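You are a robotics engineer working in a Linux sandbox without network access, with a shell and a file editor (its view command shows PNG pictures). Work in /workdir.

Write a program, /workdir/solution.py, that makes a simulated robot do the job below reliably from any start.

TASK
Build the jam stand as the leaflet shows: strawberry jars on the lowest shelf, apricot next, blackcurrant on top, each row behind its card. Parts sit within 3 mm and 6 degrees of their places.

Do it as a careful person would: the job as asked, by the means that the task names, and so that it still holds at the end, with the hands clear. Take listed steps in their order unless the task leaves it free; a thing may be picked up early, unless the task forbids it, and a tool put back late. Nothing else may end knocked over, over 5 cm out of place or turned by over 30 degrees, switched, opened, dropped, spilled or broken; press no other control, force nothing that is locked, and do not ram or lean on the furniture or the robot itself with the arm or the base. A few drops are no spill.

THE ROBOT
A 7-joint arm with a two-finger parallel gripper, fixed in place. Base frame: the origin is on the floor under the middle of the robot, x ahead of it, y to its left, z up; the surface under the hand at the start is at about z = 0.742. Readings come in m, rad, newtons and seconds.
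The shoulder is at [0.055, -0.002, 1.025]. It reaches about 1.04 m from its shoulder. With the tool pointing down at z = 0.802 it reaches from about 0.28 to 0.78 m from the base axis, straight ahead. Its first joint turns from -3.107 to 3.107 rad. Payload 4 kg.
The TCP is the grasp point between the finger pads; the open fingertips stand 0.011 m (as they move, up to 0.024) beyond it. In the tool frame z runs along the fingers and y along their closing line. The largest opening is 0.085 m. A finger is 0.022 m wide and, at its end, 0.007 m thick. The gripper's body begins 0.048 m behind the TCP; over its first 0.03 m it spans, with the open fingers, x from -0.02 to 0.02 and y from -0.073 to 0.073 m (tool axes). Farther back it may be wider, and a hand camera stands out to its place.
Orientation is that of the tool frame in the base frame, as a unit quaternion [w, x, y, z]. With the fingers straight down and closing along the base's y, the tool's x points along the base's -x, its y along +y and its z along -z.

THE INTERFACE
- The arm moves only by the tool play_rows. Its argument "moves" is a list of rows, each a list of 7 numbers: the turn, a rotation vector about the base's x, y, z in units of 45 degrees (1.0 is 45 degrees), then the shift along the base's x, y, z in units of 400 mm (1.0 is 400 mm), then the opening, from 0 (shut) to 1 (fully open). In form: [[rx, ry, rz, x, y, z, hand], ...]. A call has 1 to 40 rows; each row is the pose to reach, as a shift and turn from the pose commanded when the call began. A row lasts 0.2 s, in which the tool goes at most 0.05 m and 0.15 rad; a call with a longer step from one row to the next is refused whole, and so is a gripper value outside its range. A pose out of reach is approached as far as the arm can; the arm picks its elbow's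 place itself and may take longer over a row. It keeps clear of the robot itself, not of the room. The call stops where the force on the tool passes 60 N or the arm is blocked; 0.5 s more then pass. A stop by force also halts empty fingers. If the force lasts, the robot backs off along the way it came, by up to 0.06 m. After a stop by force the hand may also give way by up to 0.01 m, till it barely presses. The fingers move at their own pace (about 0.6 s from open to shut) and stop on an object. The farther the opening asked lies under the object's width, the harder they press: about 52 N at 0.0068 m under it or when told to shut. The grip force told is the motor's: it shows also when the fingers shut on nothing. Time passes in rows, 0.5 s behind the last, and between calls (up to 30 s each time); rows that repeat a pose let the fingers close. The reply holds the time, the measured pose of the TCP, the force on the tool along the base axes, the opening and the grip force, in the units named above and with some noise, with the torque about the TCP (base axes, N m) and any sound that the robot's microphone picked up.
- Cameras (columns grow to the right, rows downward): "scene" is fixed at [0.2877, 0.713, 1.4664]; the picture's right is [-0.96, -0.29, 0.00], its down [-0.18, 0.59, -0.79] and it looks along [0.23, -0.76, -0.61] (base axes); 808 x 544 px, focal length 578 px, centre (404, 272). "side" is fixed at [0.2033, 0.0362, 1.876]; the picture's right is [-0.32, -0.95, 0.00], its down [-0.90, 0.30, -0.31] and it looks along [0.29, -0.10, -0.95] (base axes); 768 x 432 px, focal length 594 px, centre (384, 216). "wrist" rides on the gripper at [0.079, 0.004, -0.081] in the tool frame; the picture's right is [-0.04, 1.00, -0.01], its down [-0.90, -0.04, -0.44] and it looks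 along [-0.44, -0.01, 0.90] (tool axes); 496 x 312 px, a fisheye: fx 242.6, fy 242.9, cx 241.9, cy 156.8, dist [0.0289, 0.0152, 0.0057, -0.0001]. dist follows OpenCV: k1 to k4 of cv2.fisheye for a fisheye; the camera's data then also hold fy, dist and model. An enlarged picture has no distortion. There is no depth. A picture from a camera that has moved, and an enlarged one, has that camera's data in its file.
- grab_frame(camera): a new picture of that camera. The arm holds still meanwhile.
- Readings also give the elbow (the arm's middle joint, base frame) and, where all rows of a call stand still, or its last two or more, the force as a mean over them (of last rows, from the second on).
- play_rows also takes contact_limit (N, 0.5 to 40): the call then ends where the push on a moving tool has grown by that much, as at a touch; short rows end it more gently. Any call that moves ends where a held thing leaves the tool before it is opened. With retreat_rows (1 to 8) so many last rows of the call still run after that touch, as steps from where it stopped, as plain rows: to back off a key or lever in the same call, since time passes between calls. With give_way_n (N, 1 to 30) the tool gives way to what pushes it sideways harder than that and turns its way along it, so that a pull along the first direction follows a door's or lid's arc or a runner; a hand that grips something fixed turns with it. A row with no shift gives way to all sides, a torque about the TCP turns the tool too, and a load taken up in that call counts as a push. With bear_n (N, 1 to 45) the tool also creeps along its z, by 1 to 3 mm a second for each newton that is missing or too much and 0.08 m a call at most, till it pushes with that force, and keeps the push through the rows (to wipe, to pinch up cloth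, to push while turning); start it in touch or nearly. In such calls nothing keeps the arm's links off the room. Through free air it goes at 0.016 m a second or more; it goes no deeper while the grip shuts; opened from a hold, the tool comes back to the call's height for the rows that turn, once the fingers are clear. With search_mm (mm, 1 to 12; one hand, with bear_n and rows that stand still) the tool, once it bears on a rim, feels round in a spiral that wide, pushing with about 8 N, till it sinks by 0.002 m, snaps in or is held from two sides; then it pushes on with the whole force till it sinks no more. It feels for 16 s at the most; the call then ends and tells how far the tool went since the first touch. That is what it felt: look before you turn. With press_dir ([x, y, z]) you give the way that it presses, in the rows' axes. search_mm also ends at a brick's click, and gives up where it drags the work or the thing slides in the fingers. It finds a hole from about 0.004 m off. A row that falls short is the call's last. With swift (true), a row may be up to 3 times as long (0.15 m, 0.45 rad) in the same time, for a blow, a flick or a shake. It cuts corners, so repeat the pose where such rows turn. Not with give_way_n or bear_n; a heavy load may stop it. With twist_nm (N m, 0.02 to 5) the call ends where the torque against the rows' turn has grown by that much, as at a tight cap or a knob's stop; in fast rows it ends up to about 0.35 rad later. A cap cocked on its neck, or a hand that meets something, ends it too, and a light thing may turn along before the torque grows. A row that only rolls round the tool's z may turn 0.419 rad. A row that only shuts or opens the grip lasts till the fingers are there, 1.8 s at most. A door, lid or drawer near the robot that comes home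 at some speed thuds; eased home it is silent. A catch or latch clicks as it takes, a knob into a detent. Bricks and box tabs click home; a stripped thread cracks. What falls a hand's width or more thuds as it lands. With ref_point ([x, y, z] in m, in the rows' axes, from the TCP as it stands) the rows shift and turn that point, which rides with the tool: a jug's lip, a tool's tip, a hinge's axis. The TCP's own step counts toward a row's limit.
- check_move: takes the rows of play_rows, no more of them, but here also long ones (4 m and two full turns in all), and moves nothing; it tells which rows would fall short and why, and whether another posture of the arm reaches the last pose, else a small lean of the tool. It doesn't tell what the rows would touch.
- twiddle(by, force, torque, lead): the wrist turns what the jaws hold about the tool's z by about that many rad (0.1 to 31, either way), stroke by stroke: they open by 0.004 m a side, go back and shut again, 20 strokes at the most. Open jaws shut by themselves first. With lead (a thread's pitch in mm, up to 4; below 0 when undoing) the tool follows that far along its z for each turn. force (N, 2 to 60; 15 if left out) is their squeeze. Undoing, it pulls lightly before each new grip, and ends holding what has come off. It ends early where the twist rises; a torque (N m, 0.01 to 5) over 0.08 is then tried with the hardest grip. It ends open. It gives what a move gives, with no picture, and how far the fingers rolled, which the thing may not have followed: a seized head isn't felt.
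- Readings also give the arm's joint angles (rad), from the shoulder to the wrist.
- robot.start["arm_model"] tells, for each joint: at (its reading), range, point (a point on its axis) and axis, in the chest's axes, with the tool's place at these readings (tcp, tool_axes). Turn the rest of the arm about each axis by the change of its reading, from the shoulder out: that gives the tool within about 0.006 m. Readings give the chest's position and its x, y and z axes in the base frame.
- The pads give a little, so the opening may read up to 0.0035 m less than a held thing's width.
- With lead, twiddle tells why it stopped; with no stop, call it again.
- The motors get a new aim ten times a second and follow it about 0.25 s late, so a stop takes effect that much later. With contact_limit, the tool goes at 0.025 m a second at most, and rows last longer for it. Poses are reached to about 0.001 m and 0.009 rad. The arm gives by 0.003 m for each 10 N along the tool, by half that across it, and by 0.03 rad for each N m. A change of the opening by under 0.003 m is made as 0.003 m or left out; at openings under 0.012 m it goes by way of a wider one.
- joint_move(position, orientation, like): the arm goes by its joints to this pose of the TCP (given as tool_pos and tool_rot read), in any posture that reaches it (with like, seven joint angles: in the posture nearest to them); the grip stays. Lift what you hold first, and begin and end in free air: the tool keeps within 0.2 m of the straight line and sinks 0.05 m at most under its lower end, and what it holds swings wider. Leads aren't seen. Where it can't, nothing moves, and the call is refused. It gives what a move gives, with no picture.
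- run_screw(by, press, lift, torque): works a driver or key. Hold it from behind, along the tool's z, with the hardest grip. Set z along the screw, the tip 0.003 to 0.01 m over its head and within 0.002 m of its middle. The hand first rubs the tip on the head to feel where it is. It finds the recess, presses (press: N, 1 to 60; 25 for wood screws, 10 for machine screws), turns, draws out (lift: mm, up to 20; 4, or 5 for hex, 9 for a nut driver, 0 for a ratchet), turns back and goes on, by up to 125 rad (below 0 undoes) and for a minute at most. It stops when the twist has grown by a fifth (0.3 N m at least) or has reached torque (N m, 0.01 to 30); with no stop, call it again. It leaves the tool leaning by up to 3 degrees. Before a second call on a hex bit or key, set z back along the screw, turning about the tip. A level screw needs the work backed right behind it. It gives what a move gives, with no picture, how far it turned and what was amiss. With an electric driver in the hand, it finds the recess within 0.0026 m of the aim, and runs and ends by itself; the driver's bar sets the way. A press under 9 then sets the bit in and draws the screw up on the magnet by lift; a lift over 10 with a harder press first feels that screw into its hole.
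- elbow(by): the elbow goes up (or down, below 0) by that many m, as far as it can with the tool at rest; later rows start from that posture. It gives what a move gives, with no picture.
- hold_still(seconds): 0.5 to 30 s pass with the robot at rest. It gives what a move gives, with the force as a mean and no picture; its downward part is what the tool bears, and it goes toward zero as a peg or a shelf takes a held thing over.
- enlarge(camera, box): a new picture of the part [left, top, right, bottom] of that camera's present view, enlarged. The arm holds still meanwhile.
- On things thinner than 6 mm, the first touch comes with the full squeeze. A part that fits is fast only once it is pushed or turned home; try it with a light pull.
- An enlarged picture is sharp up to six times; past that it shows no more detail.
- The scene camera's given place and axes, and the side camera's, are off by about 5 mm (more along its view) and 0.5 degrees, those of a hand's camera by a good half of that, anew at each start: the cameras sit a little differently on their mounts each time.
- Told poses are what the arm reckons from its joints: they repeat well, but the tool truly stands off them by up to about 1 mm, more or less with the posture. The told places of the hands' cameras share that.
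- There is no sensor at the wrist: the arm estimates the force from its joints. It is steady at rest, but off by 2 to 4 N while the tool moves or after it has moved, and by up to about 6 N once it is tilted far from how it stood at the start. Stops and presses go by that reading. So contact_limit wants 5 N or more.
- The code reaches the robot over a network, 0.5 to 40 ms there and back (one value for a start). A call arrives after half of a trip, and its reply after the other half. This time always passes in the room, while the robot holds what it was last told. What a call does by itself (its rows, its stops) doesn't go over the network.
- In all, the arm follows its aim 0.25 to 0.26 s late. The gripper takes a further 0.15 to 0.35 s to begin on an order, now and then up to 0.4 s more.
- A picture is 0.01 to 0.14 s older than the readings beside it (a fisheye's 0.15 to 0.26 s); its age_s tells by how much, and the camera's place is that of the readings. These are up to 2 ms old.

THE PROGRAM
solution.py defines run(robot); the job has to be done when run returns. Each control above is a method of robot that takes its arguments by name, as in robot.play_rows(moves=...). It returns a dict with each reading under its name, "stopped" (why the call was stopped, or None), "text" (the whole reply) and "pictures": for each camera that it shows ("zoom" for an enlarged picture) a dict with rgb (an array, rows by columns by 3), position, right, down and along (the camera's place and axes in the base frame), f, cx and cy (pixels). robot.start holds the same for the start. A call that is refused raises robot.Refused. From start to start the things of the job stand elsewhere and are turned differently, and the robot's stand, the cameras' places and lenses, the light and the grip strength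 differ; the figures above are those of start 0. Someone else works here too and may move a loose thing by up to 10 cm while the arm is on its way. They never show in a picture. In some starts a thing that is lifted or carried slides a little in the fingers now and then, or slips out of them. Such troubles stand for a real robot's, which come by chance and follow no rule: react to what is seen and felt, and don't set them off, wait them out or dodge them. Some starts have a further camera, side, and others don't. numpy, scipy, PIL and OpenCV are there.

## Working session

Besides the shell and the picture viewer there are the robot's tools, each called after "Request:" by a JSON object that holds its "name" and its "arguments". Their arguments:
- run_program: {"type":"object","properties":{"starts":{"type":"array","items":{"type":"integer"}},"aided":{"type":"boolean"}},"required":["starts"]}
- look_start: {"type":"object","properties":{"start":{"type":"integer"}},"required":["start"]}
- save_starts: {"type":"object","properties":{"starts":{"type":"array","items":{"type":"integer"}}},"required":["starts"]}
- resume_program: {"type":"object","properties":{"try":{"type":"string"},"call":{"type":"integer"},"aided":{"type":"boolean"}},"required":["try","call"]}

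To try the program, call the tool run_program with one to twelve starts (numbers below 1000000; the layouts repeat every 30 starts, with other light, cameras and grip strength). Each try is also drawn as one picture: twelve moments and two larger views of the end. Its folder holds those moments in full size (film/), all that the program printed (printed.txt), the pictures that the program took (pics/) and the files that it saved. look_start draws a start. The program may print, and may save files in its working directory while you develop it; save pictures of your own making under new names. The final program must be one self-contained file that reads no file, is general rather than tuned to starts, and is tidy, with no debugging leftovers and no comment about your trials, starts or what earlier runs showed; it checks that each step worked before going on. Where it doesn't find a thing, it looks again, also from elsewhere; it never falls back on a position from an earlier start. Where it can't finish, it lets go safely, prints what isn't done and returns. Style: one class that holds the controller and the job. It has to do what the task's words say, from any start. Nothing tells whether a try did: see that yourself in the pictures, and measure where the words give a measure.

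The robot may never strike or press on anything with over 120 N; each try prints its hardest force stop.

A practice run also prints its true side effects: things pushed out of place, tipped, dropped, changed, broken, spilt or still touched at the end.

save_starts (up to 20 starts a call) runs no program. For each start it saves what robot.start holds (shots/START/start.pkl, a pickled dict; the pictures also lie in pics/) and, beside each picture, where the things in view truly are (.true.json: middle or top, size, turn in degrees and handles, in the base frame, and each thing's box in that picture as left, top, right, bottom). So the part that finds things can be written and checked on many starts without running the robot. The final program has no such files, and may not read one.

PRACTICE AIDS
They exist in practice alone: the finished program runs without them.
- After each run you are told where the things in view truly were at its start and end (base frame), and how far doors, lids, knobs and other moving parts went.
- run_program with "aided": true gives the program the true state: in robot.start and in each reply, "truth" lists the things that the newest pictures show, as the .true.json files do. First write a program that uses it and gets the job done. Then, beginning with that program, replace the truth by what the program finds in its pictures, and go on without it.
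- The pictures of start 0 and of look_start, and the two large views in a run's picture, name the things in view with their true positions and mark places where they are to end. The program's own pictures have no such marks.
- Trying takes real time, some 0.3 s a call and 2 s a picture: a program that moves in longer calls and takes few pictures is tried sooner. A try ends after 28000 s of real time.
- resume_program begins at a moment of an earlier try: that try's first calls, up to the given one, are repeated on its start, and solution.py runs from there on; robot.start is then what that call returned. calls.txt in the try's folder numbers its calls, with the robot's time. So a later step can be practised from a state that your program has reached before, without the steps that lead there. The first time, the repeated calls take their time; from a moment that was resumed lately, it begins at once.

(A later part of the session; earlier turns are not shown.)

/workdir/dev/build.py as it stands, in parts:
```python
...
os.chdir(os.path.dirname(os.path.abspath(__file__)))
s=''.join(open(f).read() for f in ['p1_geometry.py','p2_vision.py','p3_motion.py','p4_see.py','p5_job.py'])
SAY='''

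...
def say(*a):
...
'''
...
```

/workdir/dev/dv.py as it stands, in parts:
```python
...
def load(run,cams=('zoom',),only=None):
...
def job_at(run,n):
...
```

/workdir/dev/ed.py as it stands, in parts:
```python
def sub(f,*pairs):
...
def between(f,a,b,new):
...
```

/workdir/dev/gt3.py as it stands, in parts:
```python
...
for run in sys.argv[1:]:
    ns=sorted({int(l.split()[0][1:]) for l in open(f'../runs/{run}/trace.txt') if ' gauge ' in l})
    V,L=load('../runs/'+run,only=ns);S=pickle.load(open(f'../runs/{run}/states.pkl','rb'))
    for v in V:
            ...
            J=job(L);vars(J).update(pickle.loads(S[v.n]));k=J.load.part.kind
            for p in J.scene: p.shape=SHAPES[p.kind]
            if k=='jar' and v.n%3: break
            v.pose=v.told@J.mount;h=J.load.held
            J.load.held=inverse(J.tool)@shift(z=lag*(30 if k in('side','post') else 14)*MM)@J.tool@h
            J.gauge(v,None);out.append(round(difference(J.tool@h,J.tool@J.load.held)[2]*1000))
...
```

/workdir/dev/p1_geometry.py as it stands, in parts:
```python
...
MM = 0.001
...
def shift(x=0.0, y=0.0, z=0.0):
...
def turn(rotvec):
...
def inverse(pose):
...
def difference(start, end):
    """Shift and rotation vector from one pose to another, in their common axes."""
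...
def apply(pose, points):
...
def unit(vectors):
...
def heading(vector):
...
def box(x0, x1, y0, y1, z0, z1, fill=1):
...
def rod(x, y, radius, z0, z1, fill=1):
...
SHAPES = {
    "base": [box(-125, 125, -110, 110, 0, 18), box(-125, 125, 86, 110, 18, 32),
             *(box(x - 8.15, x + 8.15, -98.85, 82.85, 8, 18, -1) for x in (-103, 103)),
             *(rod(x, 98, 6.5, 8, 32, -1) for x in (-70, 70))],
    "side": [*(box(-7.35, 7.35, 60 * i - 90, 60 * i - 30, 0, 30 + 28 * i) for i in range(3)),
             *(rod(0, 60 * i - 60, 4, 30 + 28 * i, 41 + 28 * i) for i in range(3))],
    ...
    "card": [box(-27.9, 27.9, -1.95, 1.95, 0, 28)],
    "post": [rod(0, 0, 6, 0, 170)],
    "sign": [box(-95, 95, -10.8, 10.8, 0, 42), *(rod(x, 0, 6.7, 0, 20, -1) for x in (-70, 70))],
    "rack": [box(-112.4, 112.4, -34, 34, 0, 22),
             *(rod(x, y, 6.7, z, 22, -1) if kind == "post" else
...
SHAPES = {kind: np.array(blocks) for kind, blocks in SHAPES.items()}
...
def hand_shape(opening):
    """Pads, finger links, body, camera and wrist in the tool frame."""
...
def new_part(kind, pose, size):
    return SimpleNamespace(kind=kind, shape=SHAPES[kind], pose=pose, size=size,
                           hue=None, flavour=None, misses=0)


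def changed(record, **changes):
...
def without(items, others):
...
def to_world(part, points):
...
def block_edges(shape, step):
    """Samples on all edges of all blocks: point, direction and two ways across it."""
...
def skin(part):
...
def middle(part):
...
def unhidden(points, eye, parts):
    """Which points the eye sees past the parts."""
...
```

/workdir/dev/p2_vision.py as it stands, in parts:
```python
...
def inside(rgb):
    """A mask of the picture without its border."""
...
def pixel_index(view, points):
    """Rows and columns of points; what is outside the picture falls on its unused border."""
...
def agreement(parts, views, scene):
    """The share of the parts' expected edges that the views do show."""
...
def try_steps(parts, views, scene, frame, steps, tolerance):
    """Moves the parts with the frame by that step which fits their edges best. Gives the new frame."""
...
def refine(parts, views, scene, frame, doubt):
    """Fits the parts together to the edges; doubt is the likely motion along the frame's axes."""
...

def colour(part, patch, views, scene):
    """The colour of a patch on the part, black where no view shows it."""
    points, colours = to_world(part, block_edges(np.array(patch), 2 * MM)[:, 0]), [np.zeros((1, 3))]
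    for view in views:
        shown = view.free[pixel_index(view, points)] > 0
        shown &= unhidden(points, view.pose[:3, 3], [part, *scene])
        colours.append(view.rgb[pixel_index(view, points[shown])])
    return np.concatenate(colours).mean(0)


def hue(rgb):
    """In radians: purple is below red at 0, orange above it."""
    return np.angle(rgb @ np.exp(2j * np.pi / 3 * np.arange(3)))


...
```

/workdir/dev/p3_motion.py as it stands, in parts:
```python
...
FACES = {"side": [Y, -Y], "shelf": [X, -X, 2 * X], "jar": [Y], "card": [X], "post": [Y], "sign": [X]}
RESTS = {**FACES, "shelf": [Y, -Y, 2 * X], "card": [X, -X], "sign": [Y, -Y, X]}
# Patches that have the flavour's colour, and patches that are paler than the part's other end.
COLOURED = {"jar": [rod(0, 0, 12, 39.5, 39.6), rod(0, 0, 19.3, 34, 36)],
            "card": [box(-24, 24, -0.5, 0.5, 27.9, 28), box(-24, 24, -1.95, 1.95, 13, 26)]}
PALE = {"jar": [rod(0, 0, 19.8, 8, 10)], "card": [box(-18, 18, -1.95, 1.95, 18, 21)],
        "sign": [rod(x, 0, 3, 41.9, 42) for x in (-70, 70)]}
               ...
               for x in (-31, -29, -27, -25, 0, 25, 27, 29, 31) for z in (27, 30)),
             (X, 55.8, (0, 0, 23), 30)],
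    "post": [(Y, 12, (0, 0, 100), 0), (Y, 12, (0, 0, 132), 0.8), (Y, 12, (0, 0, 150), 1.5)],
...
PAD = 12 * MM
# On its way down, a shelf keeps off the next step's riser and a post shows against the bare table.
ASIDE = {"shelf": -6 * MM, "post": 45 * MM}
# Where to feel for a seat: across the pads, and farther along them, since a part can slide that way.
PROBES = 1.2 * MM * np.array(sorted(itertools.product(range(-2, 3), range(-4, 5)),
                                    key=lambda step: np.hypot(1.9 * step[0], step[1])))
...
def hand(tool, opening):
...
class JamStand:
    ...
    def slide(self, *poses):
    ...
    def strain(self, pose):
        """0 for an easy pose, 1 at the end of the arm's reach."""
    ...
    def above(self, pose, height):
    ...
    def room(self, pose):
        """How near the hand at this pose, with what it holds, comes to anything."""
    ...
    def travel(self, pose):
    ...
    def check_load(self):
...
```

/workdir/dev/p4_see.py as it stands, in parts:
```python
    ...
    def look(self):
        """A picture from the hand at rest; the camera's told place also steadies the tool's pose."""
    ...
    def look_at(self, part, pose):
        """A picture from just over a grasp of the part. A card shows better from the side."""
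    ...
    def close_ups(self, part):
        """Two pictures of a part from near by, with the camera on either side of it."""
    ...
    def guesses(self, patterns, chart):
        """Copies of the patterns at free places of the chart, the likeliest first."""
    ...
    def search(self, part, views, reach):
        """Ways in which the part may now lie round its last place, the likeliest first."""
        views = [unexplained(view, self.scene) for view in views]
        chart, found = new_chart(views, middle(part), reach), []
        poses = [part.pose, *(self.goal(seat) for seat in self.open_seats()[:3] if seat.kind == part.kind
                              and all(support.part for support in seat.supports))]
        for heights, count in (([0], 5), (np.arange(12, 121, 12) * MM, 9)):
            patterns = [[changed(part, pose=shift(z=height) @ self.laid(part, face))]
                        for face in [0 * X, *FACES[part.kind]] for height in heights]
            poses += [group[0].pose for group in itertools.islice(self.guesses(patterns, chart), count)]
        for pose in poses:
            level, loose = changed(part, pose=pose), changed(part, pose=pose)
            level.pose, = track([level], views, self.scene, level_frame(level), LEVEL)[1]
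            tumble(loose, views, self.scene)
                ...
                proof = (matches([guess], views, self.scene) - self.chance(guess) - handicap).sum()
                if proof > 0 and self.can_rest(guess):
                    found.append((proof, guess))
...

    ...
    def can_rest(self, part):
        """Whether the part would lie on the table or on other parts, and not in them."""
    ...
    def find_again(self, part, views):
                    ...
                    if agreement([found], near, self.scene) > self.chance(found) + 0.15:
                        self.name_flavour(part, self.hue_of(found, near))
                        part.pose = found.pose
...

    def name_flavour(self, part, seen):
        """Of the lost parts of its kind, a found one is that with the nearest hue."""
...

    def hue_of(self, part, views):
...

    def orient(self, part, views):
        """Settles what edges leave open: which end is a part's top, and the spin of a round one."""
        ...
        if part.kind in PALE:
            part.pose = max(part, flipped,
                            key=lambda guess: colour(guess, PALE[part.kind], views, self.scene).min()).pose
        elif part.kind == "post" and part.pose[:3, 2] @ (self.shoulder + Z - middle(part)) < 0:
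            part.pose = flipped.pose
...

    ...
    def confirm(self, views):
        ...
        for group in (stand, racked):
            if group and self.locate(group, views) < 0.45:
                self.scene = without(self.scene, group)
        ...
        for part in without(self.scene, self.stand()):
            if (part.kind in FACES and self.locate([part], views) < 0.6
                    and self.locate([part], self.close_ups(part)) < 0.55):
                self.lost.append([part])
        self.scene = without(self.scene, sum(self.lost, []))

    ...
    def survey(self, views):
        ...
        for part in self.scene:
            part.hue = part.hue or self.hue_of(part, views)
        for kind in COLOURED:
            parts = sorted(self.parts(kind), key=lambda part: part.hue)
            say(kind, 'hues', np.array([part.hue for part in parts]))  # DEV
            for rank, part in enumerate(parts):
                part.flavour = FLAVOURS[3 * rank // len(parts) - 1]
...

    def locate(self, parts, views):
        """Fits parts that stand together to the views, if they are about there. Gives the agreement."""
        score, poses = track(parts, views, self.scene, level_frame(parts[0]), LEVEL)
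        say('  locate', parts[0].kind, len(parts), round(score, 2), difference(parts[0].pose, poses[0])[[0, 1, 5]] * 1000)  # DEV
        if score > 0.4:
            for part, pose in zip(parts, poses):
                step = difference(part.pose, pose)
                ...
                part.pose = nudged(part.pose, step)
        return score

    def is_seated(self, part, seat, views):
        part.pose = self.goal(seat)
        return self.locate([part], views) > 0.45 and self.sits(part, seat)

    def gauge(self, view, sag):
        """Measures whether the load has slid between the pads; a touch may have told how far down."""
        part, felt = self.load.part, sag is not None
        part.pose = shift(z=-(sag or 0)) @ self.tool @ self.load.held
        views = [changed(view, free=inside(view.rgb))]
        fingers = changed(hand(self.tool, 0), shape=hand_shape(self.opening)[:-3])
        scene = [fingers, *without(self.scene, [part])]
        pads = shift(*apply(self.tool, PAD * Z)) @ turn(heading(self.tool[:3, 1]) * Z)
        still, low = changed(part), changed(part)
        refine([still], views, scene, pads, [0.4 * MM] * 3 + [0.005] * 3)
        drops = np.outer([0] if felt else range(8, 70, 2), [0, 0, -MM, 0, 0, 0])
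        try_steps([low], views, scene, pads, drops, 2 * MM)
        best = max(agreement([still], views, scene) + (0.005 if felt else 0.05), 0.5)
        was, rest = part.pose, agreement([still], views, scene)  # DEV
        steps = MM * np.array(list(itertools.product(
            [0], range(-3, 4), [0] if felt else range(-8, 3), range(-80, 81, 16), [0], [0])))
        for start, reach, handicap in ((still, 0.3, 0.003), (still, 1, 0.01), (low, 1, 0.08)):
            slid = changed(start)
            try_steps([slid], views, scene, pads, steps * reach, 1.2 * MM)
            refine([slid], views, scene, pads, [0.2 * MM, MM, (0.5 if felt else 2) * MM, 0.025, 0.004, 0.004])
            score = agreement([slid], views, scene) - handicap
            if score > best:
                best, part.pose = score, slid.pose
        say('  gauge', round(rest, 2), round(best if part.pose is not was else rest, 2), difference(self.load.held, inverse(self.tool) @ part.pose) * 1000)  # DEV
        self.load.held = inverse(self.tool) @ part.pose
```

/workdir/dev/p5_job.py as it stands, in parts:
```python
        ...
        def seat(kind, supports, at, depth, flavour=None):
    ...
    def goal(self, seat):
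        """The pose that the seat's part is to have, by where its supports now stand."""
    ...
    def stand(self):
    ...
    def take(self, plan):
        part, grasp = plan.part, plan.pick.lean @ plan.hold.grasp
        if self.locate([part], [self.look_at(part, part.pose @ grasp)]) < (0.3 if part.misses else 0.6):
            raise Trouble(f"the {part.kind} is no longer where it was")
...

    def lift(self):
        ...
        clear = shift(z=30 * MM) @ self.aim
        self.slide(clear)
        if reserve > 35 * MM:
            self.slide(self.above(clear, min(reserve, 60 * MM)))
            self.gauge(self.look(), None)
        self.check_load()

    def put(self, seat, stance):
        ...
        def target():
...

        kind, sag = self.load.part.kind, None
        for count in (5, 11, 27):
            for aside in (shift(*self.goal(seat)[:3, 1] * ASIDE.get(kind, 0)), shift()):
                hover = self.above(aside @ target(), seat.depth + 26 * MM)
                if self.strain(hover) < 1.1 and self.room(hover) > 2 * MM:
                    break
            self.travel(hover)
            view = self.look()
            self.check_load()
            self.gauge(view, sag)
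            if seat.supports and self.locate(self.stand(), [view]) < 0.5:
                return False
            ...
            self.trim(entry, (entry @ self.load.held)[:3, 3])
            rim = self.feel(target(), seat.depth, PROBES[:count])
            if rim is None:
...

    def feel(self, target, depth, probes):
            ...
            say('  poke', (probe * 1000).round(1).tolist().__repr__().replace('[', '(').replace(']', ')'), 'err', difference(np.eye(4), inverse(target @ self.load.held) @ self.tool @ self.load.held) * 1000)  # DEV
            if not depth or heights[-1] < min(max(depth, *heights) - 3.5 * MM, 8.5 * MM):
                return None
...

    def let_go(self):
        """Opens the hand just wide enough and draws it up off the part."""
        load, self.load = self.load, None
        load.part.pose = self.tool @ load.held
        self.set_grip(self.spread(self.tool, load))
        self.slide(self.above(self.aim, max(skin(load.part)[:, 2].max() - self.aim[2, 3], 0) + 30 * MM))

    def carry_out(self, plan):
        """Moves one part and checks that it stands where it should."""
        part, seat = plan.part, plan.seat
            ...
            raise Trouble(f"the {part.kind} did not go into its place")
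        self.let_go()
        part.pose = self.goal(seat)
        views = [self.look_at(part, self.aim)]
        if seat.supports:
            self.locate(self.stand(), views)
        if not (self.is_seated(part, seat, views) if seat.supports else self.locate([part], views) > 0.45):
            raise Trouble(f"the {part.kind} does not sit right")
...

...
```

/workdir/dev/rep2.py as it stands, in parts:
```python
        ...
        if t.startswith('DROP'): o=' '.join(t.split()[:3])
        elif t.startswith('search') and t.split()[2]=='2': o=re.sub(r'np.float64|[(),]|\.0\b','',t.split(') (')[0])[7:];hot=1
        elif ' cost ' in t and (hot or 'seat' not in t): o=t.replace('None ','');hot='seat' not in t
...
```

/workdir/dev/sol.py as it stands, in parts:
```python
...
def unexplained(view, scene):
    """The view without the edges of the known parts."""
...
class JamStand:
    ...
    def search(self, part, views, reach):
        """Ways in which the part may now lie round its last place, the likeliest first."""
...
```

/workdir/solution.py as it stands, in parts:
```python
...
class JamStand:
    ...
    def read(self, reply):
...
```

```bash
cd /workdir/dev; export OMP_NUM_THREADS=1 OPENBLAS_NUM_THREADS=1; mkdir -p old3; cp p?_*.py old3/; python3 - <<'E'
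from ed import *
sub('p1_geometry.py',"hue=None, flavour","tint=None, flavour",'''    "post": [rod(0, 0, 6, 0, 170)],
''','''    "post": [rod(0, 0, 6, 0, 170)],
    "post's top": [rod(0, 0, 5, 169.3, 170)],
''')
between('p2_vision.py',"def colour(part","def hue(rgb)",'''def colours(points, views, scene):
    """What the views show at those of the points that they see."""
    found = [np.zeros((1, 3))]
    for view in views:
        shown = view.free[pixel_index(view, points)] > 0
        shown &= unhidden(points, view.pose[:3, 3], scene)
        found.append(view.rgb[pixel_index(view, points[shown])])
    return np.concatenate(found)


def tints(part, views, scene):
    """The colours within a part's outline, all made equally bright."""
    return unit(colours((skin(part) + middle(part)) / 2, views, without(scene, [part])) + 5)


def shows_tint(part, views, scene):
    """Whether the views show the part's own colour at its place."""
    return part.tint is None or np.mean(tints(part, views, scene) @ part.tint > np.cos(0.22)) > 0.25


''')
sub('p3_motion.py','''# Patches that have the flavour's colour, and patches that are paler than the part's other end.
COLOURED = {"jar": [rod(0, 0, 12, 39.5, 39.6), rod(0, 0, 19.3, 34, 36)],
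            "card": [box(-24, 24, -0.5, 0.5, 27.9, 28), box(-24, 24, -1.95, 1.95, 13, 26)]}
''','''# Patches that are paler than the part's other end.
''',"(X, 55.8, (0, 0, 23), 30)],","(X, 55.8, (0, 0, 23), 30), (Z, 28, (0, 0, 14), 34)],",
'''# On its way down, a shelf keeps off the next step's riser and a post shows against the bare table.
ASIDE = {"shelf": -6 * MM, "post": 45 * MM}
''','')
sub('p4_see.py','''            poses += [group[0].pose for group in itertools.islice(self.guesses(patterns, chart), count)]
''','''            poses += itertools.islice((guess.pose for guess, in itertools.islice(self.guesses(patterns, chart), 200)
                                       if shows_tint(guess, views, self.scene)), count)
''',"if proof > 0 and self.can_rest(guess):","if proof > 0 and self.can_rest(guess) and shows_tint(guess, views, self.scene):",
"self.name_flavour(part, self.hue_of(found, near))","self.tell_apart(part, np.median(tints(found, near, self.scene), axis=0))",
'''            part.pose = max(part, flipped,
                            key=lambda guess: colour(guess, PALE[part.kind], views, self.scene).min()).pose
''','''            patch = block_edges(np.array(PALE[part.kind]), 2 * MM)[:, 0]
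            part.pose = max(part, flipped, key=lambda guess: colours(
                to_world(guess, patch), views, [guess, *self.scene]).mean(0).min()).pose
''',"if group and self.locate(group, views) < 0.45:","if group and not self.locate(group, views):",
'''            if (part.kind in FACES and self.locate([part], views) < 0.6
                    and self.locate([part], self.close_ups(part)) < 0.55):
''','''            if (part.kind in FACES and not self.locate([part], views, 0.6)
                    and not self.locate([part], self.close_ups(part), 0.55)):
''','''            part.hue = part.hue or self.hue_of(part, views)
        for kind in COLOURED:
            parts = sorted(self.parts(kind), key=lambda part: part.hue)
            say(kind, 'hues', np.array([part.hue for part in parts]))  # DEV
''','''            if part.tint is None:
                part.tint = np.median(tints(part, views, self.scene), axis=0)
        for kind in ("jar", "card"):
            parts = sorted(self.parts(kind), key=lambda part: hue(part.tint))
            say(kind, 'hues', np.array([hue(part.tint) for part in parts]))  # DEV
''','''    def locate(self, parts, views):
        """Fits parts that stand together to the views, if they are about there. Gives the agreement."""
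''','''    def locate(self, parts, views, least=0.45):
        """Fits parts that stand together to the views. True if they are about where they were."""
''',"        if score > 0.4:\n","        if score > least:\n","        return score\n","        return score > least\n",
"return self.locate([part], views) > 0.45 and self.sits","return self.locate([part], views) and self.sits")
between('p4_see.py',"    def name_flavour","    def orient",'''    def tell_apart(self, part, tint):
        """Of the lost parts of its kind, a found one is that with the nearest hue."""
        twins = [other for other, *_ in self.lost if other.kind == part.kind]
        if all(twin.tint is not None for twin in twins):
            twin = min(twins, key=lambda other: abs(hue(other.tint) - hue(tint)))
            twin.tint, part.tint = part.tint, twin.tint

''')
between('p4_see.py',"    def gauge",None,'''    def gauge(self, view, sag):
        """Measures whether the load has slid between the pads; a touch may have told how far down."""
        felt, freedom = sag is not None, np.ones(6)
        part = changed(self.load.part, pose=shift(z=-(sag or 0)) @ self.tool @ self.load.held)
        if part.kind == "post":
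            # Its foot mirrors what lies behind it, so only its height shows.
            part, freedom = new_part("post's top", part.pose, part.size), np.eye(6)[2]
        views = [changed(view, free=inside(view.rgb))]
        fingers = changed(hand(self.tool, 0), shape=hand_shape(self.opening)[:-3])
        scene = [fingers, *without(self.scene, [self.load.part])]
        pads = shift(*apply(self.tool, PAD * Z)) @ turn(heading(self.tool[:3, 1]) * Z)
        still, low = changed(part), changed(part)
        refine([still], views, scene, pads, [0.4 * MM] * 3 + [0.005] * 3)
        drops = np.outer([0] if felt else range(8, 70, 2), [0, 0, -MM, 0, 0, 0])
        try_steps([low], views, scene, pads, drops, 2 * MM)
        best = max(agreement([still], views, scene) + (0.005 if felt else 0.05), 0.5)
        was, rest = part.pose, agreement([still], views, scene)  # DEV
        steps = MM * np.array(list(itertools.product(
            [0], range(-3, 4), [0] if felt else range(-8, 3), range(-80, 81, 16), [0], [0])))
        doubt = MM * np.array([0.2, 1, 0.5 if felt else 2, 25, 4, 4])
        for start, reach, handicap in ((still, 0.3, 0.003), (still, 1, 0.01), (low, 1, 0.08)):
            slid = changed(start)
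            try_steps([slid], views, scene, pads, steps * reach * freedom, 1.2 * MM)
            refine([slid], views, scene, pads, doubt * freedom)
            score = agreement([slid], views, scene) - handicap
            if score > best:
                best, part.pose = score, slid.pose
        say('  gauge', round(rest, 2), round(best if part.pose is not was else rest, 2), difference(self.load.held, inverse(self.tool) @ part.pose) * 1000)  # DEV
        self.load.held = inverse(self.tool) @ part.pose
''')
sub('p5_job.py',"if self.locate([part], [self.look_at(part, part.pose @ grasp)]) < (0.3 if part.misses else 0.6):","if not self.locate([part], [self.look_at(part, part.pose @ grasp)], 0.3 if part.misses else 0.6):",
'''        self.slide(clear)
        if reserve > 35 * MM:
            self.slide(self.above(clear, min(reserve, 60 * MM)))
            self.gauge(self.look(), None)
        self.check_load()
''','''        tall = reserve > 35 * MM
        self.slide(clear, self.above(clear, tall * min(reserve, 60 * MM)))
        if tall:
            self.gauge(self.look(), None)
        self.check_load()
''','''        for count in (5, 11, 27):
            for aside in (shift(*self.goal(seat)[:3, 1] * ASIDE.get(kind, 0)), shift()):
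                hover = self.above(aside @ target(), seat.depth + 26 * MM)
                if self.strain(hover) < 1.1 and self.room(hover) > 2 * MM:
                    break
            self.travel(hover)
''','''        # A shelf keeps off the next step's riser; a post's foot swings far when it slides.
        aside = shift(*self.goal(seat)[:3, 1] * (-6 * MM if kind == "shelf" else 0))
        probes = PROBES * [1, 2 if kind == "post" else 1]
        for count in (5, 11, 29):
            self.travel(self.above(aside @ target(), seat.depth + 26 * MM))
''',"if seat.supports and self.locate(self.stand(), [view]) < 0.5:","if seat.supports and not self.locate(self.stand(), [view]):",
"PROBES[:count])","probes[:count])",
"if not depth or heights[-1] < min(","if not depth or -6.5 * MM < heights[-1] < min(",
"else self.locate([part], views) > 0.45):","else self.locate([part], views)):",
'''    def let_go(self):
        """Opens the hand just wide enough and draws it up off the part."""
''','''    def let_go(self, seat):
        """Opens the hand just wide enough and draws it up off the part."""
''','''0) + 30 * MM))

    def carry_out''','''0) + 30 * MM))
        load.part.pose = self.goal(seat)

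    def carry_out''','''        self.let_go()
        part.pose = self.goal(seat)
''','''        self.let_go(seat)
''',"            self.let_go()\n","            self.let_go(self.load.origin)\n")
sub('dv.py',"p.shape=SHAPES[p.kind]\n","p.shape=SHAPES[p.kind];p.tint=getattr(p,'tint',None)\n")
sub('gt3.py',"if k=='jar' and v.n%3: break","if k!='post': break")
E
python3 build.py lib; python3 gt3.py 013_start3 013_start4 013_start5 013_start6 013_start7 012_start2 016_start22 016_start28 016_start18 016_start26 016_start29
```

```text
post 0/30 0/30 1/30 0/30 0/30 0/30 0/30 2/2 0/30 0/30 0/30 1/30 1/30 1/30 1/30 1/30 -1/30 2/30 2/30 1/30 1/30 1/30 -1/30 0/30 1/30 1/30 1/30 1/30 0/30 0/30 0/30 0/30 -2/30 -1/30 1/30 1/30
```

```bash
cd /workdir/dev; export OMP_NUM_THREADS=1 OPENBLAS_NUM_THREADS=1; sed -i 's/(30 if k/(11 if k/' gt3.py; python3 gt3.py 013_start3 013_start4 013_start5 016_start22 016_start28 016_start18 016_start26 016_start29
cat > st.py <<'E'
# offline search: st.py run:call:kind:nviews ...
from dv import *
for a in sys.argv[1:]:
    run,n,kind,k=a.split(':');n=int(n);S=pickle.load(open(f'../runs/{run}/states.pkl','rb'));ks=sorted(S)
    J=job_at(run,n);J0=job_at(run,next(q for q in ks if pickle.loads(S[q]).get('seats')));V,L=load('../runs/'+run,only=ks[:8]+[q for q in ks if q<=n][-int(k):])
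    for v in V: v.pose=v.told@J.mount
    J.backdrop=[unexplained(v,J0.scene) for v in V[:8]];T={(p.kind,p.flavour):np.median(tints(p,V[:8],J0.scene),0) for p in J0.scene};V=V[8:]
    if not J.lost:
        J.lost=[[p] for p in without(J.parts(kind),J.stand()) if agreement([p],V,J.scene)<.5];J.scene=without(J.scene,sum(J.lost,[]))
    for g in J.lost:
        if g[0].kind==kind:
            g[0].tint=T[kind,g[0].flavour]
            t=time.time();sol.say=lambda *x:print(a,'%.0fs'%(time.time()-t),str(x[3:]).replace('np.float64','').replace('.0,',',').replace('.0]',']'));J.search(g[0],V,.3 if len(V)>2 else .12)
E
python3 st.py 016_start16:447:card:8 016_start16:453:card:2 016_start28:465:post:8 016_start28:471:post:2 014_start12:788:post:8 014_start12:788:card:8 014_start13:198:shelf:2 016_start22:444:post:8 016_start22:456:post:2
```

```text
post 0/-1 0/13 1/1 0/0 0/1 0/1 1/13 1/1 -1/-1 2/3 2/2 1/1 1/1 1/1 -1/-1 0/11 1/1 1/1 1/1 1/1 0/0 0/1 0/0 0/0 -2/11 -1/11 1/11 1/13
016_start16:447:card:8 12s (((0.41), 1, [787, 16, 766], [-0.06, 0.29, 0.95]),)
016_start16:453:card:2 7s (((0.46), 29, [658, 263, 763], [0, -0, 1]), ((0.43), 22, [652, 242, 763], [0, -0, 1]))
016_start28:465:post:8 14s (((0.6), 47, [568, -173, 816], [0, -0, 1]), ((0.58), 35, [569, -173, 829], [0.01, 0, 1]))
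016_start28:471:post:2 6s (((0.38), 11, [526, -88, 789], [1, 0, -0]), ((0.36), 7, [521, -85, 777], [1, 0, -0]))
014_start12:788:post:8 14s (((0.61), 49, [544, 325, 841], [0.1, 0, 1]), ((0.33), 1, [279, 290, 784], [1, 0, 0]))
014_start13:198:shelf:2 9s (((0.84), 82, [660, -53, 757], [-0.06, -0.32, -0.95]),)
016_start22:444:post:8 17s (((0.5), 29, [588, 130, 827], [0.1, -0, 0.99]), ((0.5), 29, [588, 130, 827], [0.1, -0, 0.99]))
016_start22:456:post:2 9s (((0.41), 4, [590, 129, 829], [0.12, -0, 0.99]),)
```

```bash
cd /workdir/dev; python3 build.py hooks.py drop.py; python3 -c "import ast;ast.parse(open('../solution.py').read())"; grep -n -E "COLOURED|\.hue|hue_of|ASIDE|colour\(" ../solution.py; cat rep2.py
```

```text
# recovery story: drops, searches (close only), plans after a drop, troubles; repeats folded
import sys,re,glob
for d in sorted(sum((glob.glob('../runs/'+a+'*') if '_' not in a else ['../runs/'+a] for a in sys.argv[1:]),[])):
    print('==',d[8:]);last='';hot=0
    for l in open(d+'/trace.txt'):
        n=l.split()[0][1:];t=re.sub(r' +',' ',l.split('] ',1)[1].strip()) if '] ' in l else '';o=None
        if t.startswith('DROP'): o=' '.join(t.split()[:3])
        elif t.startswith('search') and t.split()[2]=='2': o=re.sub(r'np.float64|[(),]|\.0\b','',t.split(') (')[0])[7:];hot=1
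        elif ' cost ' in t and (hot or 'seat' not in t): o=t.replace('None ','');hot='seat' not in t
        elif t.startswith('TROUBLE') and not last.startswith('DROP'): o='!'+t[8:38]
        if o and o!=last: print(' ',n,o)
        last=o or ('' if t.startswith('TROUBLE') else last)
```

Request:
{"name": "run_program", "arguments": {"starts": [40,41,42,43,44,45], "aided": true}}

```text
start 40: the program ran to its end; ended at 1371 s after 828 calls; force stops 0; side effects: none; picture: runs/017_start40/film.png
truly, at the start (base frame, m): jam stand base middle [0.636, 0.057, 0.757], turned -166.0 degrees; stepped side middle [0.308, 0.005, 0.792], turned -168.0 degrees; sign post middle [0.603, -0.144, 0.834], turned -90.0 degrees; stepped side middle [0.37, -0.022, 0.792], turned 172.0 degrees; sign post middle [0.623, -0.192, 0.834], turned 121.0 degrees; jar shelf middle [0.256, 0.278, 0.748], turned 101.0 degrees; flavour card middle [0.65, -0.318, 0.766], turned 113.0 degrees; strawberry jam jar middle [0.386, -0.331, 0.761], turned -90.0 degrees; strawberry jam jar middle [0.555, -0.327, 0.761], turned -167.0 degrees; strawberry jam jar middle [0.534, -0.254, 0.761], turned -66.0 degrees; jar shelf middle [0.356, 0.29, 0.748], turned -89.0 degrees; flavour card middle [0.68, -0.269, 0.766], turned 113.0 degrees; apricot jam jar middle [0.457, -0.335, 0.761], turned -82.0 degrees; apricot jam jar middle [0.525, -0.167, 0.761], turned -114.0 degrees; apricot jam jar middle [0.359, -0.158, 0.761], turned 109.0 degrees; jar shelf middle [0.457, 0.325, 0.748], turned -76.0 degrees
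truly, at the end (base frame, m): jam stand base middle [0.63, 0.055, 0.757], turned -167.0 degrees; stepped side middle [0.315, 0.001, 0.792], turned -170.0 degrees; sign post middle [0.603, -0.144, 0.834], turned -90.0 degrees; stepped side middle [0.37, -0.022, 0.792], turned 172.0 degrees; sign post middle [0.623, -0.192, 0.834], turned 121.0 degrees; jar shelf middle [0.256, 0.278, 0.748], turned 101.0 degrees; flavour card middle [0.65, -0.318, 0.766], turned 113.0 degrees; strawberry jam jar middle [0.386, -0.331, 0.761], turned -90.0 degrees; strawberry jam jar middle [0.555, -0.327, 0.761], turned -167.0 degrees; strawberry jam jar middle [0.534, -0.254, 0.761], turned -66.0 degrees; jar shelf middle [0.356, 0.29, 0.748], turned -89.0 degrees; flavour card middle [0.68, -0.269, 0.766], turned 113.0 degrees; apricot jam jar middle [0.457, -0.335, 0.761], turned -82.0 degrees; apricot jam jar middle [0.525, -0.167, 0.761], turned -114.0 degrees; apricot jam jar middle [0.359, -0.158, 0.761], turned 109.0 degrees; jar shelf middle [0.457, 0.325, 0.748], turned -76.0 degrees
Looking again: the side did not go into its place.
Looking again: the side did not go into its place.
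Looking again: the side did not go into its place.
Looking again: the side did not go into its place.
Looking again: the side did not go into its place.
Looking again: the side did not go into its place.
Looking again: the side did not go into its place.
Looking again: the side did not go into its place.
Looking again: the side did not go into its place.
Looking again: the side did not go into its place.
Looking again: the side did not go into its place.
Looking again: the side did not go into its place.
Looking again: the side did not go into its place.
Looking again: the side did not go into its place.
Not done: side, side, shelf, shelf, shelf, strawberry jar, strawberry jar, strawberry jar, apricot jar, apricot jar, apricot jar, blackcurrant jar, blackcurrant jar, blackcurrant jar, strawberry card, apricot card, blackcurrant card, post, post, sign
real 1595 cpu 224

start 41: the program ran to its end; ended at 1280 s after 747 calls; force stops 0; side effects: none; picture: runs/017_start41/film.png
truly, at the start (base frame, m): jam stand base middle [0.501, -0.12, 0.76], turned -88.0 degrees; stepped side middle [0.303, -0.119, 0.796], turned 180.0 degrees; sign post middle [0.632, -0.296, 0.84], turned -5.0 degrees; stepped side middle [0.352, -0.12, 0.796], turned 178.0 degrees; sign post middle [0.616, -0.348, 0.84], turned -27.0 degrees; jar shelf middle [0.301, 0.149, 0.75], turned -86.0 degrees; flavour card middle [0.553, -0.466, 0.769], turned 72.0 degrees; strawberry jam jar middle [0.484, -0.32, 0.764], turned -93.0 degrees; strawberry jam jar middle [0.413, -0.298, 0.764], turned -84.0 degrees; strawberry jam jar middle [0.297, -0.355, 0.764], turned -47.0 degrees; jar shelf middle [0.402, 0.179, 0.75], turned -88.0 degrees; flavour card middle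 [0.609, -0.447, 0.769], turned 72.0 degrees; apricot jam jar middle [0.39, -0.371, 0.764], turned -64.0 degrees; apricot jam jar middle [0.499, -0.443, 0.764], turned -122.0 degrees; apricot jam jar middle [0.413, -0.457, 0.764], turned -55.0 degrees; jar shelf middle [0.485, 0.178, 0.75], turned -87.0 degrees
truly, at the end (base frame, m): jam stand base middle [0.501, -0.12, 0.76], turned -88.0 degrees; stepped side middle [0.496, -0.231, 0.804], turned -88.0 degrees; sign post middle [0.632, -0.296, 0.84], turned -5.0 degrees; stepped side middle [0.488, -0.008, 0.804], turned -88.0 degrees; sign post middle [0.616, -0.348, 0.84], turned -27.0 degrees; jar shelf middle [0.294, 0.146, 0.75], turned -85.0 degrees; flavour card middle [0.553, -0.466, 0.769], turned 72.0 degrees; strawberry jam jar middle [0.484, -0.32, 0.764], turned -93.0 degrees; strawberry jam jar middle [0.413, -0.298, 0.764], turned -84.0 degrees; strawberry jam jar middle [0.297, -0.355, 0.764], turned -47.0 degrees; jar shelf middle [0.402, 0.179, 0.75], turned -88.0 degrees; flavour card middle [0.609, -0.447, 0.769], turned 72.0 degrees; apricot jam jar middle [0.39, -0.371, 0.764], turned -64.0 degrees; apricot jam jar middle [0.499, -0.443, 0.764], turned -122.0 degrees; apricot jam jar middle [0.413, -0.457, 0.764], turned -55.0 degrees; jar shelf middle [0.485, 0.178, 0.75], turned -87.0 degrees
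Looking again: the side is not in the hand as it should be.
Looking again: the shelf did not go into its place.
Looking again: the shelf did not go into its place.
Looking again: the shelf did not go into its place.
Looking again: the shelf did not go into its place.
Looking again: the shelf did not go into its place.
Looking again: the shelf did not go into its place.
Looking again: the shelf did not go into its place.
Looking again: the shelf did not go into its place.
Looking again: the shelf did not go into its place.
Looking again: the shelf did not go into its place.
Looking again: the shelf did not go into its place.
Looking again: the shelf did not go into its place.
Looking again: the shelf did not go into its place.
Not done: shelf, shelf, shelf, strawberry jar, strawberry jar, strawberry jar, apricot jar, apricot jar, apricot jar, blackcurrant jar, blackcurrant jar, blackcurrant jar, strawberry card, apricot card, blackcurrant card, post, post, sign
real 1501 cpu 314

start 42: the program ran to its end; ended at 318 s after 322 calls; force stops 0; side effects: none; picture: runs/017_start42/film.png
truly, at the start (base frame, m): jam stand base middle [0.366, 0.396, 0.748], turned 47.0 degrees; stepped side middle [0.211, 0.25, 0.784], turned -134.0 degrees; sign post middle [0.543, 0.316, 0.828], turned -13.0 degrees; stepped side middle [0.253, 0.306, 0.784], turned -132.0 degrees; sign post middle [0.589, 0.289, 0.828], turned -56.0 degrees; jar shelf middle [0.055, 0.457, 0.739], turned 142.0 degrees; flavour card middle [0.629, 0.237, 0.758], turned 149.0 degrees; strawberry jam jar middle [0.483, 0.26, 0.753], turned -109.0 degrees; strawberry jam jar middle [0.538, 0.083, 0.753], turned 76.0 degrees; strawberry jam jar middle [0.493, 0.144,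 0.753], turned -86.0 degrees; jar shelf middle [0.081, 0.543, 0.739], turned -42.0 degrees; flavour card middle [0.683, 0.26, 0.758], turned -30.0 degrees; apricot jam jar middle [0.539, 0.198, 0.753], turned -28.0 degrees; apricot jam jar middle [0.484, 0.032, 0.753], turned -52.0 degrees; apricot jam jar middle [0.589, 0.141, 0.753], turned -37.0 degrees; jar shelf middle [0.101, 0.633, 0.739], turned -40.0 degrees
truly, at the end (base frame, m): jam stand base middle [0.366, 0.396, 0.748], turned 47.0 degrees; stepped side middle [0.211, 0.25, 0.784], turned -134.0 degrees; sign post middle [0.543, 0.316, 0.828], turned -13.0 degrees; stepped side middle [0.253, 0.306, 0.784], turned -132.0 degrees; sign post middle [0.589, 0.289, 0.828], turned -56.0 degrees; jar shelf middle [0.055, 0.457, 0.739], turned 142.0 degrees; flavour card middle [0.629, 0.237, 0.758], turned 149.0 degrees; strawberry jam jar middle [0.483, 0.26, 0.753], turned -109.0 degrees; strawberry jam jar middle [0.538, 0.083, 0.753], turned 76.0 degrees; strawberry jam jar middle [0.493, 0.144, 0.753], turned -86.0 degrees; jar shelf middle [0.081, 0.543, 0.739], turned -42.0 degrees; flavour card middle [0.683, 0.26, 0.758], turned -30.0 degrees; apricot jam jar middle [0.539, 0.198, 0.753], turned -28.0 degrees; apricot jam jar middle [0.484, 0.032, 0.753], turned -52.0 degrees; apricot jam jar middle [0.589, 0.141, 0.753], turned -37.0 degrees; jar shelf middle [0.101, 0.633, 0.739], turned -40.0 degrees
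Looking again: the arm could not get through.
Looking again: the arm could not get through.
Looking again: the arm could not get through.
Looking again: the arm could not get through.
Looking again: the arm could not get through.
Looking again: the arm could not get through.
Looking again: the arm could not get through.
Looking again: the arm could not get through.
Looking again: the arm could not get through.
Looking again: the arm could not get through.
Looking again: the arm could not get through.
Looking again: the arm could not get through.
Looking again: the arm could not get through.
Looking again: the arm could not get through.
Not done: the whole stand
real 276 cpu 8

start 43: the program ran to its end; ended at 1499 s after 824 calls; force stops 0; side effects: none; picture: runs/017_start43/film.png
truly, at the start (base frame, m): jam stand base middle [0.535, -0.073, 0.751], turned 82.0 degrees; stepped side middle [0.3, -0.026, 0.782], turned 160.0 degrees; sign post middle [0.648, -0.236, 0.821], turned 132.0 degrees; stepped side middle [0.368, -0.024, 0.782], turned 137.0 degrees; sign post middle [0.655, -0.282, 0.821], turned 13.0 degrees; jar shelf middle [0.374, 0.286, 0.743], turned -96.0 degrees; flavour card middle [0.654, -0.398, 0.76], turned 100.0 degrees; strawberry jam jar middle [0.366, -0.21, 0.755], turned -119.0 degrees; strawberry jam jar middle [0.349, -0.38, 0.755], turned -75.0 degrees; strawberry jam jar middle [0.446, -0.314, 0.755], turned -94.0 degrees; jar shelf middle [0.456, 0.283, 0.743], turned -99.0 degrees; flavour card middle [0.69, -0.361, 0.76], turned 100.0 degrees; apricot jam jar middle [0.272, -0.306, 0.755], turned -88.0 degrees; apricot jam jar middle [0.456, -0.251, 0.755], turned -117.0 degrees; apricot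 jam jar middle [0.42, -0.39, 0.755], turned -87.0 degrees; jar shelf middle [0.569, 0.223, 0.743], turned -91.0 degrees
truly, at the end (base frame, m): jam stand base middle [0.535, -0.073, 0.751], turned 82.0 degrees; stepped side middle [0.557, 0.022, 0.79], turned 82.0 degrees; sign post middle [0.648, -0.236, 0.821], turned 132.0 degrees; stepped side middle [0.529, -0.17, 0.79], turned 82.0 degrees; sign post middle [0.655, -0.282, 0.821], turned 13.0 degrees; jar shelf middle [0.374, 0.286, 0.743], turned -96.0 degrees; flavour card middle [0.654, -0.398, 0.76], turned 100.0 degrees; strawberry jam jar middle [0.366, -0.21, 0.755], turned -119.0 degrees; strawberry jam jar middle [0.349, -0.38, 0.755], turned -75.0 degrees; strawberry jam jar middle [0.446, -0.314, 0.755], turned -94.0 degrees; jar shelf middle [0.457, 0.286, 0.743], turned -98.0 degrees; flavour card middle [0.69, -0.361, 0.76], turned 100.0 degrees; apricot jam jar middle [0.272, -0.306, 0.755], turned -88.0 degrees; apricot jam jar middle [0.456, -0.251, 0.755], turned -117.0 degrees; apricot jam jar middle [0.42, -0.39, 0.755], turned -87.0 degrees; jar shelf middle [0.6, -0.082, 0.784], turned 81.0 degrees
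Looking again: the shelf is not in the hand as it should be.
Looking again: the shelf did not go into its place.
Looking again: the shelf did not go into its place.
Looking again: the shelf did not go into its place.
Looking again: the shelf did not go into its place.
Looking again: the shelf did not go into its place.
Looking again: the shelf did not go into its place.
Looking again: the shelf did not go into its place.
Looking again: the shelf did not go into its place.
Looking again: the shelf did not go into its place.
Looking again: the shelf did not go into its place.
Looking again: the shelf did not go into its place.
Looking again: the shelf did not go into its place.
Looking again: the shelf did not go into its place.
Not done: shelf, shelf, strawberry jar, strawberry jar, strawberry jar, apricot jar, apricot jar, apricot jar, blackcurrant jar, blackcurrant jar, blackcurrant jar, strawberry card, apricot card, blackcurrant card, post, post, sign
real 1809 cpu 347

start 44: the program ran to its end; ended at 1331 s after 780 calls; force stops 0; side effects: none; picture: runs/017_start44/film.png
truly, at the start (base frame, m): jam stand base middle [0.403, 0.504, 0.755], turned 69.0 degrees; stepped side middle [0.279, 0.248, 0.786], turned -119.0 degrees; sign post middle [0.661, 0.515, 0.825], turned 72.0 degrees; stepped side middle [0.265, 0.359, 0.786], turned -117.0 degrees; sign post middle [0.674, 0.47, 0.825], turned -130.0 degrees; jar shelf middle [0.044, 0.418, 0.746], turned -34.0 degrees; flavour card middle [0.685, 0.354, 0.763], turned 106.0 degrees; strawberry jam jar middle [0.477, 0.294, 0.759], turned 67.0 degrees; strawberry jam jar middle [0.429, 0.193, 0.759], turned 10.0 degrees; strawberry jam jar middle [0.598, 0.277, 0.759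], turned 68.0 degrees; jar shelf middle [0.098, 0.523, 0.746], turned -13.0 degrees; flavour card middle [0.668, 0.412, 0.763], turned 106.0 degrees; apricot jam jar middle [0.538, 0.199, 0.759], turned -13.0 degrees; apricot jam jar middle [0.598, 0.086, 0.759], turned -34.0 degrees; apricot jam jar middle [0.673, 0.136, 0.759], turned -47.0 degrees; jar shelf middle [0.115, 0.613, 0.746], turned -21.0 degrees
truly, at the end (base frame, m): jam stand base middle [0.403, 0.503, 0.755], turned 68.0 degrees; stepped side middle [0.446, 0.591, 0.794], turned 68.0 degrees; sign post middle [0.661, 0.515, 0.825], turned 72.0 degrees; stepped side middle [0.373, 0.41, 0.794], turned 68.0 degrees; sign post middle [0.674, 0.47, 0.825], turned -130.0 degrees; jar shelf middle [0.409, 0.501, 0.809], turned 68.0 degrees; flavour card middle [0.685, 0.354, 0.763], turned 106.0 degrees; strawberry jam jar middle [0.477, 0.294, 0.759], turned 67.0 degrees; strawberry jam jar middle [0.429, 0.193, 0.759], turned 10.0 degrees; strawberry jam jar middle [0.598, 0.277, 0.759], turned 68.0 degrees; jar shelf middle [0.463, 0.48, 0.782], turned 68.0 degrees; flavour card middle [0.668, 0.412, 0.763], turned 106.0 degrees; apricot jam jar middle [0.538, 0.199, 0.759], turned -13.0 degrees; apricot jam jar middle [0.598, 0.086, 0.759], turned -34.0 degrees; apricot jam jar middle [0.673, 0.136, 0.759], turned -47.0 degrees; jar shelf middle [0.113, 0.614, 0.746], turned -20.0 degrees
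Looking again: the side did not go into its place.
Looking again: the side is not in the hand as it should be.
Looking again: the shelf did not go into its place.
Looking again: the shelf did not go into its place.
Looking again: the shelf did not go into its place.
Looking again: the shelf did not go into its place.
Looking again: the shelf did not go into its place.
Looking again: the shelf did not go into its place.
Looking again: the shelf did not go into its place.
Looking again: the shelf did not go into its place.
Looking again: the shelf did not go into its place.
Looking again: the shelf did not go into its place.
Looking again: the shelf did not go into its place.
Looking again: the shelf did not go into its place.
Not done: shelf, strawberry jar, strawberry jar, strawberry jar, apricot jar, apricot jar, apricot jar, blackcurrant jar, blackcurrant jar, blackcurrant jar, strawberry card, apricot card, blackcurrant card, post, post, sign
real 1510 cpu 281

start 45: the program ran to its end; ended at 1167 s after 673 calls; force stops 0; side effects: none; picture: runs/017_start45/film.png
truly, at the start (base frame, m): jam stand base middle [0.476, 0.285, 0.759], turned -51.0 degrees; stepped side middle [0.28, 0.143, 0.794], turned -145.0 degrees; sign post middle [0.634, 0.19, 0.836], turned 84.0 degrees; stepped side middle [0.336, 0.15, 0.794], turned -153.0 degrees; sign post middle [0.659, 0.144, 0.836], turned 44.0 degrees; jar shelf middle [0.156, 0.4, 0.75], turned -54.0 degrees; flavour card middle [0.698, 0.022, 0.769], turned 118.0 degrees; strawberry jam jar middle [0.476, 0.049, 0.763], turned -96.0 degrees; strawberry jam jar middle [0.652, -0.043, 0.763], turned -68.0 degrees; strawberry jam jar middle [0.567, -0.066, 0.763], turned -54.0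 degrees; jar shelf middle [0.226, 0.488, 0.75], turned -46.0 degrees; flavour card middle [0.666, 0.081, 0.769], turned 118.0 degrees; apricot jam jar middle [0.448, -0.03, 0.763], turned -33.0 degrees; apricot jam jar middle [0.564, 0.14, 0.763], turned 145.0 degrees; apricot jam jar middle [0.523, 0.002, 0.763], turned -26.0 degrees; jar shelf middle [0.318, 0.538, 0.75], turned -38.0 degrees
truly, at the end (base frame, m): jam stand base middle [0.476, 0.285, 0.759], turned -51.0 degrees; stepped side middle [0.403, 0.363, 0.802], turned -51.0 degrees; sign post middle [0.634, 0.19, 0.836], turned 84.0 degrees; stepped side middle [0.362, 0.168, 0.794], turned -135.0 degrees; sign post middle [0.659, 0.144, 0.836], turned 44.0 degrees; jar shelf middle [0.156, 0.4, 0.75], turned -54.0 degrees; flavour card middle [0.698, 0.022, 0.769], turned 118.0 degrees; strawberry jam jar middle [0.476, 0.049, 0.763], turned -96.0 degrees; strawberry jam jar middle [0.652, -0.043, 0.763], turned -68.0 degrees; strawberry jam jar middle [0.567, -0.066, 0.763], turned -54.0 degrees; jar shelf middle [0.226, 0.488, 0.75], turned -46.0 degrees; flavour card middle [0.666, 0.081, 0.769], turned 118.0 degrees; apricot jam jar middle [0.448, -0.03, 0.763], turned -33.0 degrees; apricot jam jar middle [0.564, 0.14, 0.763], turned 145.0 degrees; apricot jam jar middle [0.523, 0.002, 0.763], turned -26.0 degrees; jar shelf middle [0.318, 0.538, 0.75], turned -38.0 degrees
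Looking again: the side did not go into its place.
Looking again: the side is not in the hand as it should be.
Looking again: the side is not in the hand as it should be.
Looking again: the side did not go into its place.
Looking again: the side did not go into its place.
Looking again: the side did not go into its place.
Looking again: the side did not go into its place.
Looking again: the side did not go into its place.
Looking again: the side is not in the hand as it should be.
Looking again: the side did not go into its place.
Looking again: the side did not go into its place.
Looking again: the side did not go into its place.
Looking again: the side did not go into its place.
Looking again: the side did not go into its place.
Not done: side, shelf, shelf, shelf, strawberry jar, strawberry jar, strawberry jar, apricot jar, apricot jar, apricot jar, blackcurrant jar, blackcurrant jar, blackcurrant jar, strawberry card, apricot card, blackcurrant card, post, post, sign
real 1338 cpu 267
```

```bash
cd /workdir/dev; f(){ echo "== $1"; awk -F'[[ ]' "\$2>=$2 && \$2<=$3" ../runs/017_start$1/trace.txt | grep -v -E "stop stopped in row [0-9]*: the force|hues|base view|scatter|find " | sed 's/  */ /g' | cut -c1-110 | head -${4:-12}; }; f 42 0 20 5; f 40 24 60 16; for s in 41 43 44; do n=$(grep "shelf did not go" ../runs/017_start$s/trace.txt | sed -n 3p | cut -d' ' -f1 | tr -d '['); f $s $((n-16)) $n 9; done
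```

```text
== 42
[18 19s] stop [ -8.97 -194.98 -0.8 -258.57 418.13 -1730.73]
[19 20s] stop [ -1. -1.3 -34.4 0.88 -4.04 -8.42]
== 40
[24 29s] adjust 5 0.7398 1.0448 [-2.07 5.67 1.21 4.85 -3.4 4.51]
[24 29s] adjust 8 0.7402 1.0439 [-1.99 5.47 1.07 3.97 -3.39 4.73]
[24 29s] adjust 8 0.7411 1.0427 [-1.76 5.95 0.6 4.49 -3.7 4.86]
[24 29s] scene camera 0.7422 [-0.82 5.3 -1.2 2.34 -1.28 3.18]
[24 29s] side None seat cost 1.87 [ 0. 19.81 50.05] pitch 1
[27 64s] locate side 1 0.88 [ 0.44 -0.44 2.79]
[29 66s] trim [-0.59 0.25 0.11 -0.14 -0.18 0.14] [-0.59 0.25 0.11]
[32 72s] closed 15.7 15.6 [ 0.13 0.72 0.24 -4.07 -1.86 1.22]
[35 75s] gauge 0.89 0.89 [-0. -0. 0. 0. 0. -0.]
[38 81s] gauge 0.87 0.87 [ 0. 0. 0. -0. 0. 0.]
[38 81s] locate base 1 0.38 [ -4.6 -1.36 -55.38]
[38 81s] TROUBLE the side did not go into its place
[41 87s] gauge 0.87 0.87 [ 0. 0. 0. 0. 0. -0.]
[43 90s] trim [-0.07 0.09 0. -0.03 0.54 0.14] [ 0.23 0.13 -0.09]
[44 93s] poke (0.0, 0.0) err [-0.04 0.29 0.17 1.86 0. 1.22]
== 41
[240 448s] locate base 3 0.78 [ 0.08 0.12 -0.2 ]
[240 448s] locate rack 6 0.77 [-0.28 0.57 6.39]
[240 448s] locate side 1 0.74 [-0.17 0.11 0.32]
[240 448s] locate side 1 0.75 [-0.08 -0.07 3.6 ]
[240 448s] locate shelf 1 0.88 [0.1 0.16 0.71]
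[240 448s] locate shelf 1 0.85 [-0.41 0.6 5.61]
[240 448s] locate shelf 1 0.84 [0.06 0.11 0.16]
[240 448s] locate post 1 0.76 [-0.27 1.19 -0. ]
[240 448s] locate post 1 0.81 [-0.45 0.98 -0. ]
== 43
[280 527s] locate shelf 1 0.76 [ 2.48 -0.89 -11.4 ]
[280 527s] locate shelf 1 0.89 [-0.34 -0.07 0.32]
[280 527s] locate shelf 1 0.89 [-0.48 0.53 5.68]
[280 527s] locate post 1 0.83 [-0. -0. 0.]
[280 527s] locate post 1 0.77 [-0.01 0. -0. ]
[280 527s] locate card 1 0.8 [-0.02 0.11 1.61]
[280 527s] locate card 1 0.82 [-0. 0.13 -2.35]
[280 527s] locate card 1 0.76 [-0.03 -0.17 -2.45]
[280 527s] locate sign 1 0.89 [-0.15 0.06 0.33]
== 44
[324 565s] locate base 5 0.77 [-0.01 0.04 -0.27]
[324 565s] locate rack 6 0.77 [-0.13 -0.08 -0.95]
[324 565s] locate shelf 1 0.85 [-0.21 0.9 -0.84]
[324 565s] locate shelf 1 0.83 [ 0.76 1. -2.72]
[324 565s] locate shelf 1 0.88 [-1.09 -0.87 -3.1 ]
[324 565s] locate post 1 0.75 [-0.01 -0.1 -0. ]
[324 565s] locate post 1 0.85 [-0.37 -0.39 -0. ]
[324 565s] locate card 1 0.69 [-0.07 0.26 0.28]
[324 565s] locate card 1 0.72 [-0.04 0.01 1.31]
```

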